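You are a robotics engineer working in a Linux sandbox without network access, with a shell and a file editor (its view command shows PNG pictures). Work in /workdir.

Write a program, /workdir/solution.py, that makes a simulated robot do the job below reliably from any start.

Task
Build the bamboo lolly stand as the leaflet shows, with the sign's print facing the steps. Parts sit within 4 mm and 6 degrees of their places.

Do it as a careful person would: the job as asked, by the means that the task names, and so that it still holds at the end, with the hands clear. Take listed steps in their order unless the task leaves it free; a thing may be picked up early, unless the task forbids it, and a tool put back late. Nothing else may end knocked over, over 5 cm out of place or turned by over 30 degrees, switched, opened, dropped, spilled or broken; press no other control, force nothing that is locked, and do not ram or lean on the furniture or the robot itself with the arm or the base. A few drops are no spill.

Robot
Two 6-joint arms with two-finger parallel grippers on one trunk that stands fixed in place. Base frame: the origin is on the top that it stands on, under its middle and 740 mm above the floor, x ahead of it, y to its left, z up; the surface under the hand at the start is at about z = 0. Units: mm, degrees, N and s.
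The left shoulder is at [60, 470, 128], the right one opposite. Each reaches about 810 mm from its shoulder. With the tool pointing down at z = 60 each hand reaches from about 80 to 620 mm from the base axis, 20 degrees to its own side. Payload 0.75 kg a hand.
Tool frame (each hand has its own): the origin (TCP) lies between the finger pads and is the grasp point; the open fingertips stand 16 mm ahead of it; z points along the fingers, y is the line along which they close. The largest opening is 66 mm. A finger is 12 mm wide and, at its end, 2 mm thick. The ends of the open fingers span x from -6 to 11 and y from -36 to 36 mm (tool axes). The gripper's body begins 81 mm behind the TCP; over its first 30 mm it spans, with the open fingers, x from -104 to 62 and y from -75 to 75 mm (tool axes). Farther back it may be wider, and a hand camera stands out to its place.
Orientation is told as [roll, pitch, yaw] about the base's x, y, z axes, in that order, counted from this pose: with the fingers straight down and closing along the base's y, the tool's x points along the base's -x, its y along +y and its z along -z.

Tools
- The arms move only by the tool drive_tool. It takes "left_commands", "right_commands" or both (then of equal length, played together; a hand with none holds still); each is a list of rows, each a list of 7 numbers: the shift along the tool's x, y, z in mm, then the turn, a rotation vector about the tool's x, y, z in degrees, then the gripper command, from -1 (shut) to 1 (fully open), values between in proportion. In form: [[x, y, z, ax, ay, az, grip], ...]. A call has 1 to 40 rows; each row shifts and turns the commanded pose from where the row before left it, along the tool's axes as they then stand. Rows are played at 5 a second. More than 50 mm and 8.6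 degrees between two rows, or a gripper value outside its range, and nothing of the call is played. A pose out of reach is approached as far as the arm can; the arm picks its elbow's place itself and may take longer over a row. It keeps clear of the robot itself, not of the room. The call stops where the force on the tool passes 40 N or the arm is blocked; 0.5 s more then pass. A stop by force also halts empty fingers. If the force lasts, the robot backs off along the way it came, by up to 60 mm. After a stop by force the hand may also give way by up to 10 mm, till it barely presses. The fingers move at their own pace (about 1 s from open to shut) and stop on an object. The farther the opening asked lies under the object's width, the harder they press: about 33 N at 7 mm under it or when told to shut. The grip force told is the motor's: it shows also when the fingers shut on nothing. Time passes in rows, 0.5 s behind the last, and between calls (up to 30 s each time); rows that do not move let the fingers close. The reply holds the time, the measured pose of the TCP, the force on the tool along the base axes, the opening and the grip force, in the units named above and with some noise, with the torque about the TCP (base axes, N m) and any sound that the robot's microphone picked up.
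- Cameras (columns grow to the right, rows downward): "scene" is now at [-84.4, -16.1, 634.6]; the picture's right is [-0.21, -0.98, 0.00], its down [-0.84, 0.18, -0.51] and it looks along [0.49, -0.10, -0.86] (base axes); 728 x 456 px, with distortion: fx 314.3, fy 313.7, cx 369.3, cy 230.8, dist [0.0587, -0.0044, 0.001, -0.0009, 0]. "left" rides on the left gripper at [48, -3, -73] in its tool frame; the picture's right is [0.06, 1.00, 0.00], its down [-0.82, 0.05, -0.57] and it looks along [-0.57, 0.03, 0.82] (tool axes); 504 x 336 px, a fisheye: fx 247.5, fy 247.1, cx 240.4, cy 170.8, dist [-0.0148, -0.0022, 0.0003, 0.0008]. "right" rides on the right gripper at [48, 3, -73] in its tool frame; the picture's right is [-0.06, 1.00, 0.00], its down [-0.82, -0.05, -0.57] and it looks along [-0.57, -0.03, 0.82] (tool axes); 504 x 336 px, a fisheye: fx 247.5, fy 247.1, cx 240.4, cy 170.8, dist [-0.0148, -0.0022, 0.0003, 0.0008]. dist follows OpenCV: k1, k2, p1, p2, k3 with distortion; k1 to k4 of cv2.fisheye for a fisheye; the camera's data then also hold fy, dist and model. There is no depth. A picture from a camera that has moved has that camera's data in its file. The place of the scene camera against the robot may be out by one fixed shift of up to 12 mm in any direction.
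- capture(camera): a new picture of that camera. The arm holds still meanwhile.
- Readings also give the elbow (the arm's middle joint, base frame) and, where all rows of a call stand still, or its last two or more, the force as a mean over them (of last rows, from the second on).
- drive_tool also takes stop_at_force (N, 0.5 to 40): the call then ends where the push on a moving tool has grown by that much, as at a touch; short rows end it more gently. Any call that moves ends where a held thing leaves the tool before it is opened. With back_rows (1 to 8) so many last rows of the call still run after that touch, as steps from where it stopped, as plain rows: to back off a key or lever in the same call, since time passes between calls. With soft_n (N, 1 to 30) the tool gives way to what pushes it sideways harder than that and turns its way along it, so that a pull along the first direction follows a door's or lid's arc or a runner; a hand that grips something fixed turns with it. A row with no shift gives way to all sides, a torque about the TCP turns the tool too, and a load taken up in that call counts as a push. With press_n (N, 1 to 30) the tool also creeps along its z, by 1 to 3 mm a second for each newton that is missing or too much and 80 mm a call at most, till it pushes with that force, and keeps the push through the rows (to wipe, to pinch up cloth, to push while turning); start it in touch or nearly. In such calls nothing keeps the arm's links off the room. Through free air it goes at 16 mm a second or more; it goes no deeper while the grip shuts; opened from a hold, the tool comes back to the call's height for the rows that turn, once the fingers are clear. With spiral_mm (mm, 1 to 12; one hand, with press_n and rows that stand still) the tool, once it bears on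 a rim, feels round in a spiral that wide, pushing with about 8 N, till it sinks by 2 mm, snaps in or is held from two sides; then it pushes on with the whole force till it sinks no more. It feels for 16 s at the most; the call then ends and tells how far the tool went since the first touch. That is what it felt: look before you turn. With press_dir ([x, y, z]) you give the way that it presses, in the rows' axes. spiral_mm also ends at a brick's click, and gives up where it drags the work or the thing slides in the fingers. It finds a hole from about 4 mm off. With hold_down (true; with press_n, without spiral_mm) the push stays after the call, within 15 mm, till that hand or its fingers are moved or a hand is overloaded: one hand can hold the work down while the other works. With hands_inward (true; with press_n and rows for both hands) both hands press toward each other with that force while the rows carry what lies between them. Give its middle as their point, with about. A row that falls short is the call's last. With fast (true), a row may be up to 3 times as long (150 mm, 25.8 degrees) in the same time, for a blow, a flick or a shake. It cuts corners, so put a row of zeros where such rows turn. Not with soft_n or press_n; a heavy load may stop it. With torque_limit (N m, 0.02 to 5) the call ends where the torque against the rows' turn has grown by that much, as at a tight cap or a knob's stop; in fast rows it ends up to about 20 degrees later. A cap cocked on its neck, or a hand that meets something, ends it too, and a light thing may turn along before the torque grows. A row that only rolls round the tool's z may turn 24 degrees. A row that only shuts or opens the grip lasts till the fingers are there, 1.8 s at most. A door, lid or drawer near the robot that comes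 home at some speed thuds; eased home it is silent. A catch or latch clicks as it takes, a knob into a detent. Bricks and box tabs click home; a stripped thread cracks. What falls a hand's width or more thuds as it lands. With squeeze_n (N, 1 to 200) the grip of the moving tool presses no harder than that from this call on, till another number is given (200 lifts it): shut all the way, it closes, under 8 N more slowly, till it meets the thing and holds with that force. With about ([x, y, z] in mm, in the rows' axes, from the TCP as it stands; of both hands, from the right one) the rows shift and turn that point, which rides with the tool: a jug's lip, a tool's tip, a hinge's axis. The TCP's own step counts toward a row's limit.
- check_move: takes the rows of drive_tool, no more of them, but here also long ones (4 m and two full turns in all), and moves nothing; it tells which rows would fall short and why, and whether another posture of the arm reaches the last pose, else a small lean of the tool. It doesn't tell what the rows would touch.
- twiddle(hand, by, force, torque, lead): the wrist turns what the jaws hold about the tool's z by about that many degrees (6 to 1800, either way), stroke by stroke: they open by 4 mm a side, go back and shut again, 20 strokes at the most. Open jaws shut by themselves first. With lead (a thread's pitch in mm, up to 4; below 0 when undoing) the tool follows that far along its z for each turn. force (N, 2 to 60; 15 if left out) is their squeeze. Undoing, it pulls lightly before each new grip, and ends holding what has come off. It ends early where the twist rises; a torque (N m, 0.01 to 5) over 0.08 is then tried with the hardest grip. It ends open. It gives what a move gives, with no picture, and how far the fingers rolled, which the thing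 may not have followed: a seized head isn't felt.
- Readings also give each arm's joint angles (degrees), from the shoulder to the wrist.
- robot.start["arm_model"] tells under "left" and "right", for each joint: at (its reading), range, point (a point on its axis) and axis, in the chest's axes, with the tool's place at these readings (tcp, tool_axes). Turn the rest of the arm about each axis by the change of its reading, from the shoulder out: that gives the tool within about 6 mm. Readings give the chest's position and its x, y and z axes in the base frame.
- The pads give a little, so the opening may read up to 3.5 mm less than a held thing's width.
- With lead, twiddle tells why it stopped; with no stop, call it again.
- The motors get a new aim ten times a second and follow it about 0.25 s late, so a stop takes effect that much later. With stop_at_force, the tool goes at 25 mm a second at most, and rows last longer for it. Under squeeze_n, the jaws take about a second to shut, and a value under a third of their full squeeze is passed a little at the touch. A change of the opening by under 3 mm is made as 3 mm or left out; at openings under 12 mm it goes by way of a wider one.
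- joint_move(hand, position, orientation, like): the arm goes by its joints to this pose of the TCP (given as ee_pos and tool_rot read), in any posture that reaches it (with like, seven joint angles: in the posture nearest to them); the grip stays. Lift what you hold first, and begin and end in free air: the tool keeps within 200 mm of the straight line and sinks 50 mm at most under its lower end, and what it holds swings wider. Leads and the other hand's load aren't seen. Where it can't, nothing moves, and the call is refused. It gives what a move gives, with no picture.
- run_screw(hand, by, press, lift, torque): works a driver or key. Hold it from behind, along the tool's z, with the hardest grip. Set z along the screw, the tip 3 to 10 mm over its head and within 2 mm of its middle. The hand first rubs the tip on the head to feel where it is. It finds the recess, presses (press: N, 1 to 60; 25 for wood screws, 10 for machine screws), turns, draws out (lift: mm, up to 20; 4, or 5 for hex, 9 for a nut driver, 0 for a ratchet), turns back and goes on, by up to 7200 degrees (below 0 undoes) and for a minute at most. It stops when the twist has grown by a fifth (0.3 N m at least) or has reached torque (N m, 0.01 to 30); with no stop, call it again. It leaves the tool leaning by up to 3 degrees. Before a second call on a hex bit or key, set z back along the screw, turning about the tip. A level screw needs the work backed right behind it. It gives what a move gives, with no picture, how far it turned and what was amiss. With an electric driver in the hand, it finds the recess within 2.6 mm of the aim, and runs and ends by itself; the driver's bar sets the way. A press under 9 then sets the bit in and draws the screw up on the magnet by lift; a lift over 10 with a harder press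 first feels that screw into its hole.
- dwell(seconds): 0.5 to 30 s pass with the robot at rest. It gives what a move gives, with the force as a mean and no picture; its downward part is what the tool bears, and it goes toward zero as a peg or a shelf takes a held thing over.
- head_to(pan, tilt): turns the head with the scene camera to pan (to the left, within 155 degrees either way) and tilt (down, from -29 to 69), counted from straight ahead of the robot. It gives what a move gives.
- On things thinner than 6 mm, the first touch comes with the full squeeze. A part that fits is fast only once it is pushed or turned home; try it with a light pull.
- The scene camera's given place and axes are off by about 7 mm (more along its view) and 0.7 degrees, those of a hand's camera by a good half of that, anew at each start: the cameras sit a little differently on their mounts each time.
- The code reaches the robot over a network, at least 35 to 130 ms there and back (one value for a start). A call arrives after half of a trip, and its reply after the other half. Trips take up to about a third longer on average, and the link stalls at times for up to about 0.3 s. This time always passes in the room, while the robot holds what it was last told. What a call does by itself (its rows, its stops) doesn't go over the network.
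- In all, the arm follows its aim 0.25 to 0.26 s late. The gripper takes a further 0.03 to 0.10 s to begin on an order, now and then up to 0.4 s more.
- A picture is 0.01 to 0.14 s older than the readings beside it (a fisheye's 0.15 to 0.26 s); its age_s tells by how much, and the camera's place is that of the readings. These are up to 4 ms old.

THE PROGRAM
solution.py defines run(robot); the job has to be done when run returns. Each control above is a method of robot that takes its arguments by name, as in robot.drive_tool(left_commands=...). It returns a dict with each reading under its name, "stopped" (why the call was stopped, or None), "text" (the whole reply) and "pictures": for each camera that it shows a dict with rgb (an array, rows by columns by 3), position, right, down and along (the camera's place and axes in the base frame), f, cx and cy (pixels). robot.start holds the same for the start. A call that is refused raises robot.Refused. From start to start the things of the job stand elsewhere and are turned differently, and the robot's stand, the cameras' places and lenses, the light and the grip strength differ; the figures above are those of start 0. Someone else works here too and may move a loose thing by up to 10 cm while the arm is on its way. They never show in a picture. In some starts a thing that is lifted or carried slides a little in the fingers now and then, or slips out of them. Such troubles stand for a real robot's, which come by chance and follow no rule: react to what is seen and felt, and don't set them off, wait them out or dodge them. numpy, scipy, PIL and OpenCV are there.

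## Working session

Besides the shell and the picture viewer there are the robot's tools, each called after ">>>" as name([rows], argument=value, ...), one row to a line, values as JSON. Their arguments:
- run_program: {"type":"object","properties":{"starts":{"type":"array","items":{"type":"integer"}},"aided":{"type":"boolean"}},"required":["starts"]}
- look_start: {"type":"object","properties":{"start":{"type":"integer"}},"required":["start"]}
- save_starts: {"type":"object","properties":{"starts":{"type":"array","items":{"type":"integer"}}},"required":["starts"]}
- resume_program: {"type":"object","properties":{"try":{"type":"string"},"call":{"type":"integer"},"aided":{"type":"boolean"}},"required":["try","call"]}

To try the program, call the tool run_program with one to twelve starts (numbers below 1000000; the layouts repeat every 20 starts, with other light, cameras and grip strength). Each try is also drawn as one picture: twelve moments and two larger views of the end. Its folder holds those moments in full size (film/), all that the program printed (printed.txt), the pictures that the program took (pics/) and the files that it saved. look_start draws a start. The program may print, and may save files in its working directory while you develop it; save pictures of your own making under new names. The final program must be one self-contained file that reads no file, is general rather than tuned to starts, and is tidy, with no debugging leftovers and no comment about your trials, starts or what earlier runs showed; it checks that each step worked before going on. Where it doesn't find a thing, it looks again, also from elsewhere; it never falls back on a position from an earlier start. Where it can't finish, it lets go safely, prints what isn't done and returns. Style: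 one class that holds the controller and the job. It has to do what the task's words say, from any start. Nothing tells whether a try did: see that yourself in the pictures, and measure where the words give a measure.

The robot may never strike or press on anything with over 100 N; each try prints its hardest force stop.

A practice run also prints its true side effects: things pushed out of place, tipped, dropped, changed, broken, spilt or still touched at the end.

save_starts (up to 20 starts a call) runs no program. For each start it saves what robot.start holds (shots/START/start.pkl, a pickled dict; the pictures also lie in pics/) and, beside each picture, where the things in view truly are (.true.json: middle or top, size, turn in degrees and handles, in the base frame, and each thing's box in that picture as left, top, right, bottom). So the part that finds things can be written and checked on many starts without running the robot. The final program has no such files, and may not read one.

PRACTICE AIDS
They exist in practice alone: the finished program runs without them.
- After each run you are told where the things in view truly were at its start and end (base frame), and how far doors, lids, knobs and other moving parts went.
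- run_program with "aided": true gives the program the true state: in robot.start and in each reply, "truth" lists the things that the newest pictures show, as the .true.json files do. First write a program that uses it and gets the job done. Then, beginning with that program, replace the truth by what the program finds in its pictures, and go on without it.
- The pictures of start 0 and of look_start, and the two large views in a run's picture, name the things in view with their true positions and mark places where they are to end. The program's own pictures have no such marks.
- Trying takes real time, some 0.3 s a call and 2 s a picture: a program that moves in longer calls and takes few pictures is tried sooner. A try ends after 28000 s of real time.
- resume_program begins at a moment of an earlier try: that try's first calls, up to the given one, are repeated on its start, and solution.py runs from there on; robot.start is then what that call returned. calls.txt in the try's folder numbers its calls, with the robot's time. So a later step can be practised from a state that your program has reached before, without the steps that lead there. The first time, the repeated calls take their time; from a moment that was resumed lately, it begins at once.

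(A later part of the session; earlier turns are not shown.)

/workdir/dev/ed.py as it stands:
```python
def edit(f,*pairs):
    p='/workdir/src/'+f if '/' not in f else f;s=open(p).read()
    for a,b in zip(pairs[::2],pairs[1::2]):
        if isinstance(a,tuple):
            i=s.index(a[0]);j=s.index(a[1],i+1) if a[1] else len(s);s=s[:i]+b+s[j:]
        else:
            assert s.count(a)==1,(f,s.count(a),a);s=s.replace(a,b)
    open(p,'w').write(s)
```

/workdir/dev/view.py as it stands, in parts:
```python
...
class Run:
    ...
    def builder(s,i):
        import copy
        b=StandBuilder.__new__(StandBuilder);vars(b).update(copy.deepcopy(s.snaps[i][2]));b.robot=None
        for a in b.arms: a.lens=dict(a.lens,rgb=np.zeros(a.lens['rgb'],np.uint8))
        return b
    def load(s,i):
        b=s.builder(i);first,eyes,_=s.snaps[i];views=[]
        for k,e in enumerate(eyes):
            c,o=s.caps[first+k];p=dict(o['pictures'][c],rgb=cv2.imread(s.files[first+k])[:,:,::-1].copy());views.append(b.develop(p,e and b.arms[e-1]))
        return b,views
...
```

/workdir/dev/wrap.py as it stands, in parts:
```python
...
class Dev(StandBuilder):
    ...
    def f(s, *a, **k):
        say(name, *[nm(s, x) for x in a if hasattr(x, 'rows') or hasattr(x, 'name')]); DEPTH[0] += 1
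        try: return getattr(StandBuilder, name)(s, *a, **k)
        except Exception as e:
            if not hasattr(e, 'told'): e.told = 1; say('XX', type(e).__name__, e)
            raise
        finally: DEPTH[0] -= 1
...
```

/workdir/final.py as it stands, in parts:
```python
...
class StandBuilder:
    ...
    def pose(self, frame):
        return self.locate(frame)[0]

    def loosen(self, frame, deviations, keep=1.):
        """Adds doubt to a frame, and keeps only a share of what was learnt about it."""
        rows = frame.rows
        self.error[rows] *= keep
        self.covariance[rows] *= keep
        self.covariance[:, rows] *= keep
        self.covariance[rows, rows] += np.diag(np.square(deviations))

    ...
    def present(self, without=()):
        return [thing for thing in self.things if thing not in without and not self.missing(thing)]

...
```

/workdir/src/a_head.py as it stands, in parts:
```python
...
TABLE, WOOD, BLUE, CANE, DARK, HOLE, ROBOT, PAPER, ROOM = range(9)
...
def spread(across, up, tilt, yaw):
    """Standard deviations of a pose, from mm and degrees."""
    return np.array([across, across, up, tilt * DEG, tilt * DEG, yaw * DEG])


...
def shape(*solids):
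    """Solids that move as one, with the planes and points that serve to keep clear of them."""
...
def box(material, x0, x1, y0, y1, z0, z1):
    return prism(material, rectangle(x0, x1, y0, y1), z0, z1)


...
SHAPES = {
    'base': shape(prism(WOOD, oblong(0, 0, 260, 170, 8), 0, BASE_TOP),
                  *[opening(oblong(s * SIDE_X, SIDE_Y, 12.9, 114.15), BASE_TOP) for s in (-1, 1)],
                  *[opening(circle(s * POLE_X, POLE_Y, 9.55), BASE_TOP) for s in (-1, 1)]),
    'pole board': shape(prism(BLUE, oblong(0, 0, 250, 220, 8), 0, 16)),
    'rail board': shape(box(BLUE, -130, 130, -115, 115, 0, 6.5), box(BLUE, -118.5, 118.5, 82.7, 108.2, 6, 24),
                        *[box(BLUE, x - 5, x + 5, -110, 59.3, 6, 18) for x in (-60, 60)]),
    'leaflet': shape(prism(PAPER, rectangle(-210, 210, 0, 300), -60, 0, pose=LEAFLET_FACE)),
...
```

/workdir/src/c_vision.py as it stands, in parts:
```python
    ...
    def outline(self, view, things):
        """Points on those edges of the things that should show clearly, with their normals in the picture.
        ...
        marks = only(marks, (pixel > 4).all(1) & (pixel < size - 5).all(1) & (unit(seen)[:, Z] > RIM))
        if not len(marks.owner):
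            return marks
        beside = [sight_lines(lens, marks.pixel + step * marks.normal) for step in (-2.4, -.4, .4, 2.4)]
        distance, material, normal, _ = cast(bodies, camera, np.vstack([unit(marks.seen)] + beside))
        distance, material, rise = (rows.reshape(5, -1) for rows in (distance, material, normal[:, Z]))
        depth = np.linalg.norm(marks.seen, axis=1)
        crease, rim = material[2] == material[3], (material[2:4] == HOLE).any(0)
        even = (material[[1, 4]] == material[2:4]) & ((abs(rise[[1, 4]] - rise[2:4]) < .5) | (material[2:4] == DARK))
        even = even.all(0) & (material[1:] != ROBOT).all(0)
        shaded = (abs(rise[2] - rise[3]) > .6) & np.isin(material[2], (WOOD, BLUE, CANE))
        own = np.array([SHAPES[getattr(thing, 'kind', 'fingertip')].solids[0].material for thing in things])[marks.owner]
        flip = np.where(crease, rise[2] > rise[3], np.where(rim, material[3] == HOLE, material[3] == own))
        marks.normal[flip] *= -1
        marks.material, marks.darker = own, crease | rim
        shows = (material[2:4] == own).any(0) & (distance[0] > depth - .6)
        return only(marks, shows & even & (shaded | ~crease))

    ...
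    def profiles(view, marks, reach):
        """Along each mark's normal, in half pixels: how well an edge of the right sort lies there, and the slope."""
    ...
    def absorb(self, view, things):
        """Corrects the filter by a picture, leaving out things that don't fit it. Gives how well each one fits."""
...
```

View /workdir/dev/m1.png

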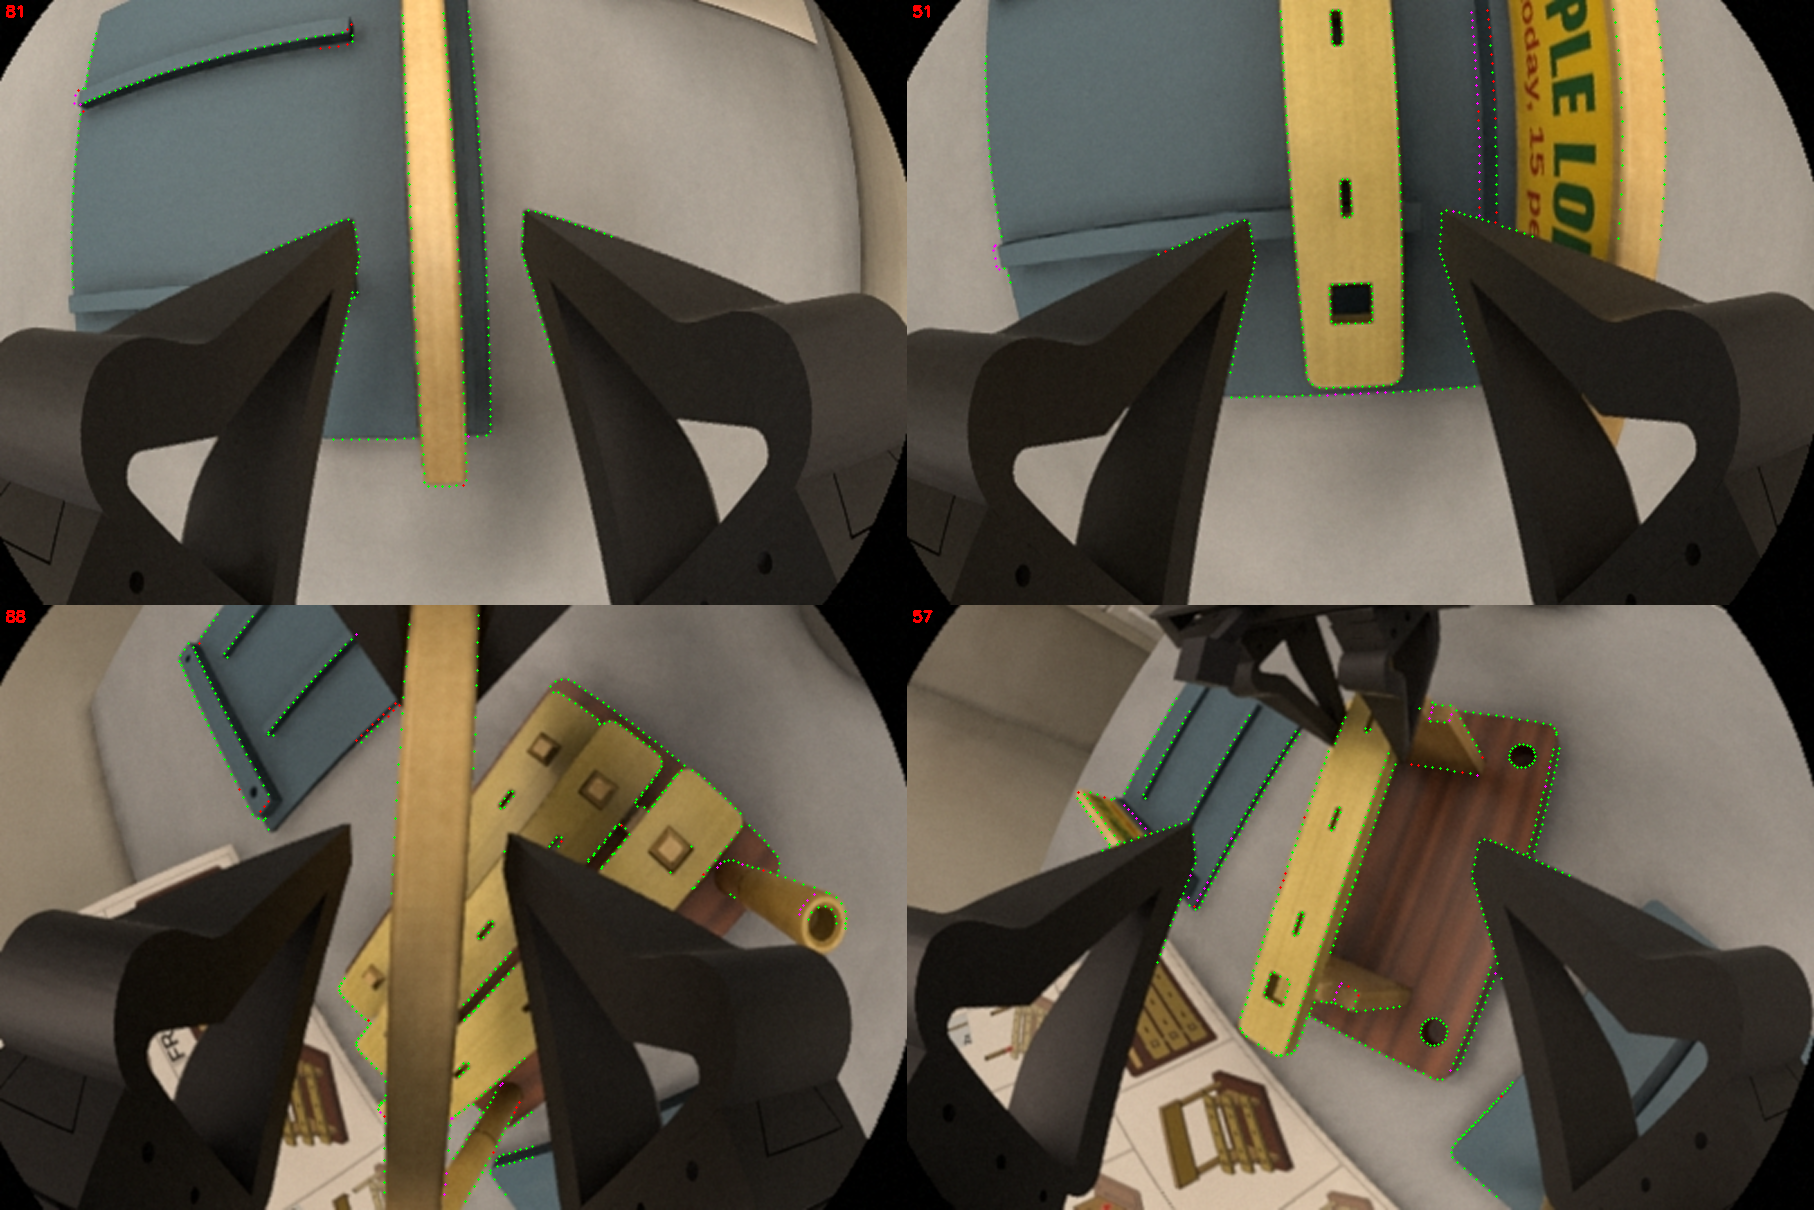

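```bash
cd /workdir/dev; cat > t22.py <<'E'
from view import *
P=dict(t=6.5,hx=130,y0=-115,y1=115,ox=118.5,o0=82.7,o1=108.2,oz=24,bx=60,bw=5,b0=-110,b1=59.3,bz=18)
def mk(p):
    p=Record(**p);SHAPES['rail board']=shape(box(BLUE,-p.hx,p.hx,p.y0,p.y1,0,p.t),box(BLUE,-p.ox,p.ox,p.o0,p.o1,p.t-.5,p.oz),*[box(BLUE,x-p.bw,x+p.bw,p.b0,p.b1,p.t-.5,p.bz) for x in(-p.bx,p.bx)])
D=[]
for r in('013_start12','013_start0','013_start7'):
    R=Run(r)
    for i in range(len(R.snaps)):
        b=R.builder(i)
        if 2 not in R.snaps[i][1] or b.carriers['rail board'].lost: continue
        d=np.linalg.norm((b.pose(b.arms[1].eye)-b.pose(b.carriers['rail board']))[:3,3])
        if d<330 and i%2==0:
            b,views=R.load(i);v=views[R.snaps[i][1].index(2)];D.append((b,v,b.error.copy(),b.covariance.copy()))
print(len(D))
for rnd in range(3):
    mk(P);f=[]
    for b,v,e,c in D:
        b.error,b.covariance=e.copy(),c.copy();t=b.carriers['rail board'];b.loosen(t,spread(2,0,0,.5));f.append(b.absorb(v,b.present([b.carriers['leaflet']]))[id(t)] or 0)
    print(np.mean(f),np.sort(f)[:8])
    for k in P:
        sc=[];vals=P[k]+np.array([-5,-3,-2,-1,-.5,0,.5,1,2,3,5])*(.6 if k in('t','oz','bz','bw','bx') else 1)
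        for x in vals:
            mk(dict(P,**{k:x}));s=n=0
            for b,v,e,c in D:
                m=b.outline(v,[b.carriers['rail board']])
                if len(m.owner): fit,sl=b.profiles(v,m,2);s+=(sl[:,4]/(sl.max(1)+2))[:].__pow__(3).sum();n+=len(sl)
            sc.append(s/n)
        P[k]=round(float(vals[np.argmax(sc)]),2)
    print(P,flush=True)
E
timeout 570 python3 t22.py
```

```text
43
0.6506275328728652 [0. 0. 0. 0. 0. 0. 0. 0.]
{'t': 6.5, 'hx': 130.0, 'y0': -115.0, 'y1': 115.0, 'ox': 116.5, 'o0': 82.7, 'o1': 109.2, 'oz': 24.0, 'bx': 60.0, 'bw': 5.0, 'b0': -107.0, 'b1': 59.8, 'bz': 18.0}
0.6603565279908303 [0. 0. 0. 0. 0. 0. 0. 0.]
{'t': 6.5, 'hx': 130.0, 'y0': -115.0, 'y1': 115.0, 'ox': 116.5, 'o0': 82.7, 'o1': 104.2, 'oz': 24.0, 'bx': 60.0, 'bw': 5.0, 'b0': -107.0, 'b1': 59.8, 'bz': 18.0}
0.65638735082358 [0. 0. 0. 0. 0. 0. 0. 0.]
{'t': 6.5, 'hx': 130.0, 'y0': -115.0, 'y1': 115.0, 'ox': 116.0, 'o0': 82.7, 'o1': 104.2, 'oz': 24.0, 'bx': 60.0, 'bw': 5.0, 'b0': -107.0, 'b1': 59.8, 'bz': 18.0}
```

```bash
cd /workdir/dev; python3 view.py 013_start7 43.1:10:4 41.2:10:4 0.0:10:4 1.2:10:4 c=4
```

```text
43.1 b:90 pb:96 rb:36 s:71 s:78 r:94 r:98 r:98 p:87 p:85 s:97
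41.2 b:91 pb:98 rb:63 s:-- s:74 r:99 r:99 r:95 p:93 p:88 s:--
0.0 Traceback (most recent call last):
  File "/workdir/dev/view.py", line 30, in <module>
    im=crop(b,v,t,(480,420),z);cv2.putText(im,a,(5,16),0,.5,(0,0,255),2);ims.append(im)
  File "/workdir/dev/view.py", line 18, in crop
    u=project(v.lens,carry(inverse(b.pose(v.frame))@b.pose(t),SHAPES[t.kind].middle));im=drawmarks(v.lens['rgb'],None if raw else v.marks,z)
                                                                                                                                  ^^^^^^^
AttributeError: 'types.SimpleNamespace' object has no attribute 'marks'
```

View /workdir/dev/m1.png

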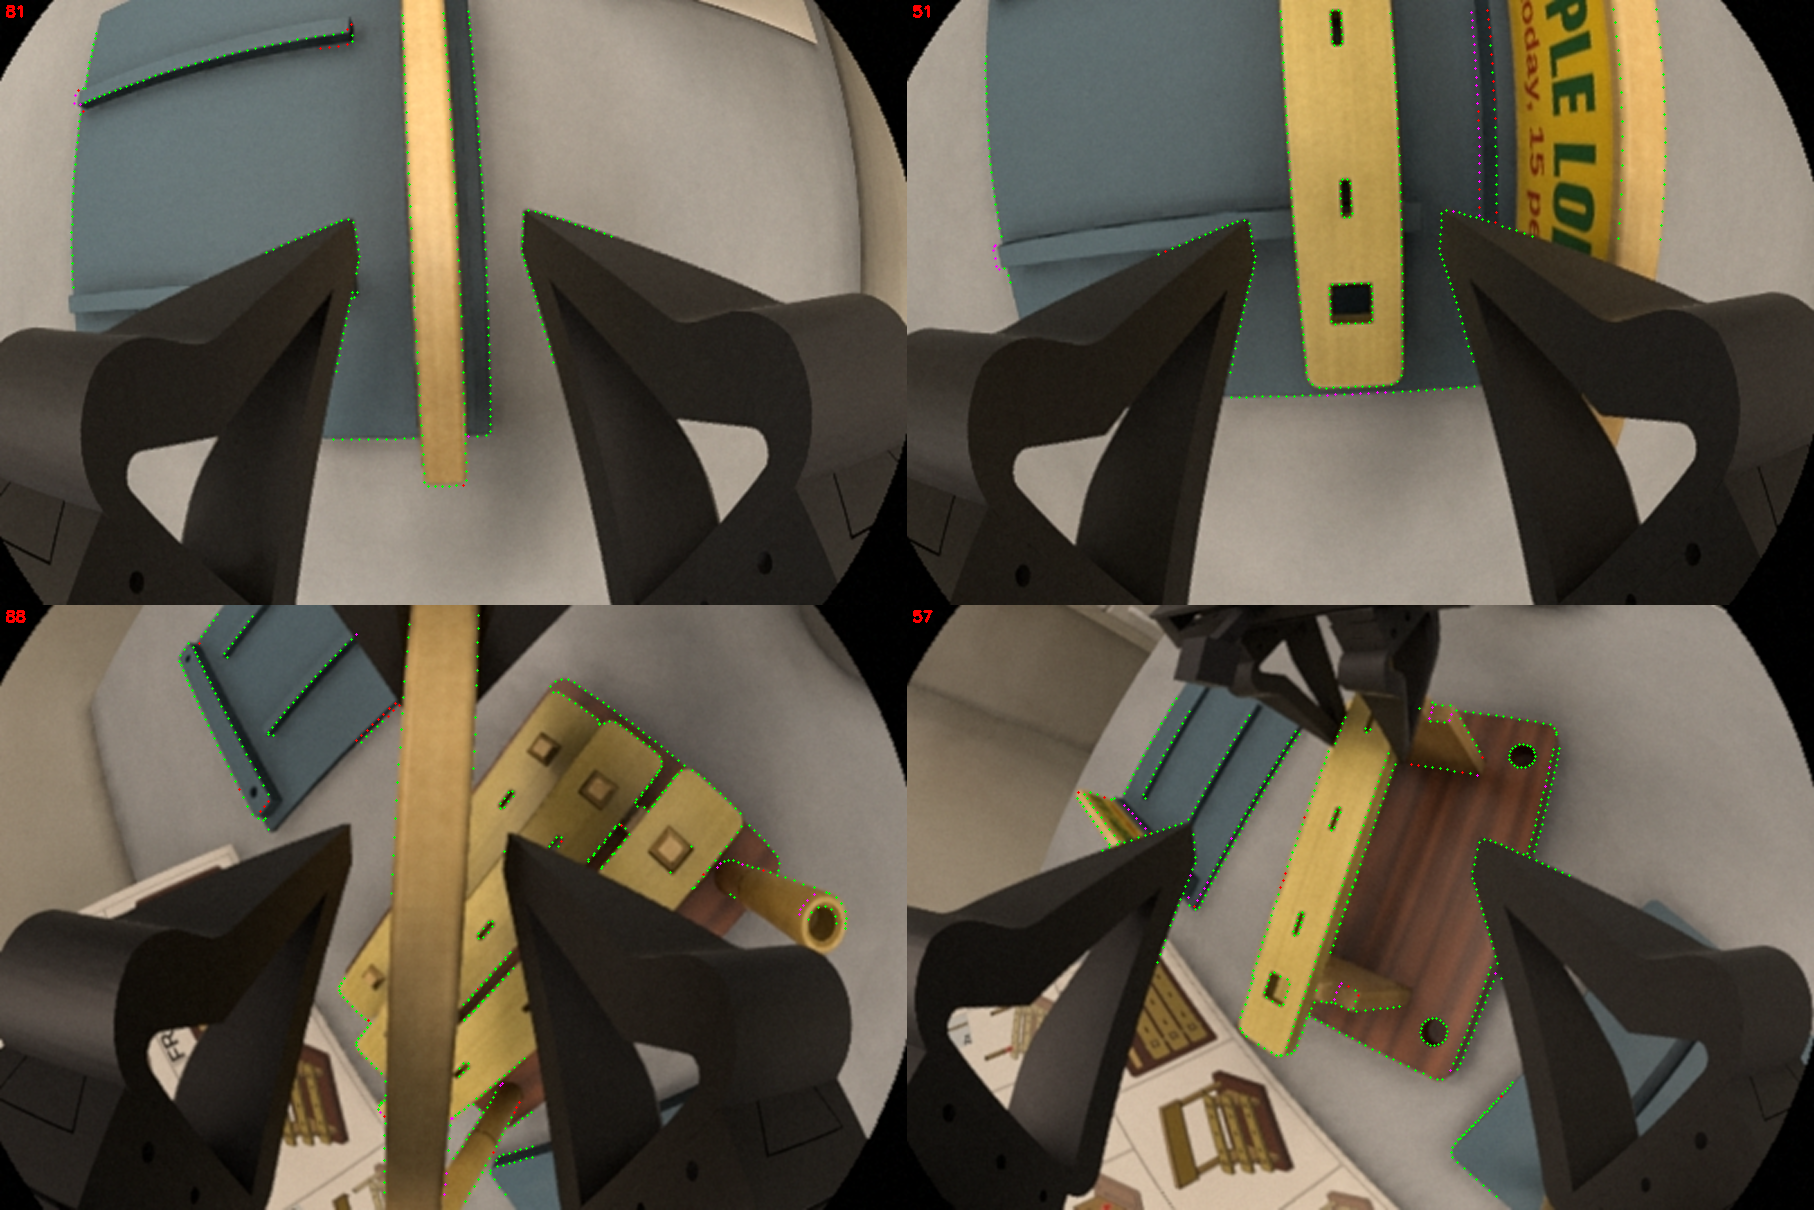

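```bash
cd /workdir/dev; python3 - <<'E'
from ed import edit
edit('a_head.py',"box(BLUE, -118.5, 118.5, 82.7, 108.2, 6, 24)","box(BLUE, -116.5, 116.5, 83, 107.5, 6, 24)","-110, 59.3, 6, 18","-107, 59.8, 6, 18")
edit('c_vision.py',"""        even = (material[[1, 4]] == material[2:4]) & ((abs(rise[[1, 4]] - rise[2:4]) < .5) | (material[2:4] == DARK))
        even = even.all(0) & (material[1:] != ROBOT).all(0)
        shaded = (abs(rise[2] - rise[3]) > .6) & np.isin(material[2], (WOOD, BLUE, CANE))
""","""        flat = (abs(rise[[1, 4]] - rise[2:4]) < .5) | np.isin(material[2:4], (DARK, BLUE))
        even = ((material[[1, 4]] == material[2:4]) & flat).all(0) & (material[1:] != ROBOT).all(0)
        shaded = (abs(rise[2] - rise[3]) > .6) & np.isin(material[2], (WOOD, CANE))
""")
E
cat > t23.py <<'E'
from view import *
import collections
F=collections.defaultdict(list)
for r in sys.argv[1:]:
    R=Run(r)
    for i in range(1,len(R.snaps),4):
        b,views=R.load(i)
        for v in views:
            T=b.present([b.carriers['leaflet']]);res=b.absorb(v,T)
            for t in T:
                if res[id(t)] is not None: F[t.kind,'hand' if v.arm else 'scene'].append(res[id(t)])
for k in sorted(F): print(k,len(F[k]),np.percentile(F[k],[0,2,10,25,50]))
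E
python3 t23.py 013_start7 013_start12 013_start0
```

```text
('base', 'hand') 78 [0.09 0.38 0.62 0.8  0.92]
('base', 'scene') 51 [0.76 0.83 0.88 0.92 0.95]
('pole', 'hand') 57 [0.53 0.56 0.64 0.72 0.86]
('pole', 'scene') 48 [0.81 0.84 0.86 0.9  0.94]
('pole board', 'hand') 57 [0.69 0.87 0.92 0.99 1.  ]
('pole board', 'scene') 48 [0.83 0.87 0.89 0.96 0.98]
('rail', 'hand') 149 [0.   0.46 0.81 0.92 1.  ]
('rail', 'scene') 86 [0.2  0.85 0.97 1.   1.  ]
('rail board', 'hand') 48 [0.67 0.69 0.87 0.92 0.98]
('rail board', 'scene') 45 [0.16 0.22 0.92 0.96 0.97]
('side', 'hand') 76 [0.36 0.44 0.64 0.76 0.9 ]
('side', 'scene') 44 [0.69 0.72 0.77 0.85 0.9 ]
('sign', 'hand') 27 [0.04 0.37 0.8  0.86 0.95]
('sign', 'scene') 33 [0.53 0.7  0.83 0.9  0.96]
```

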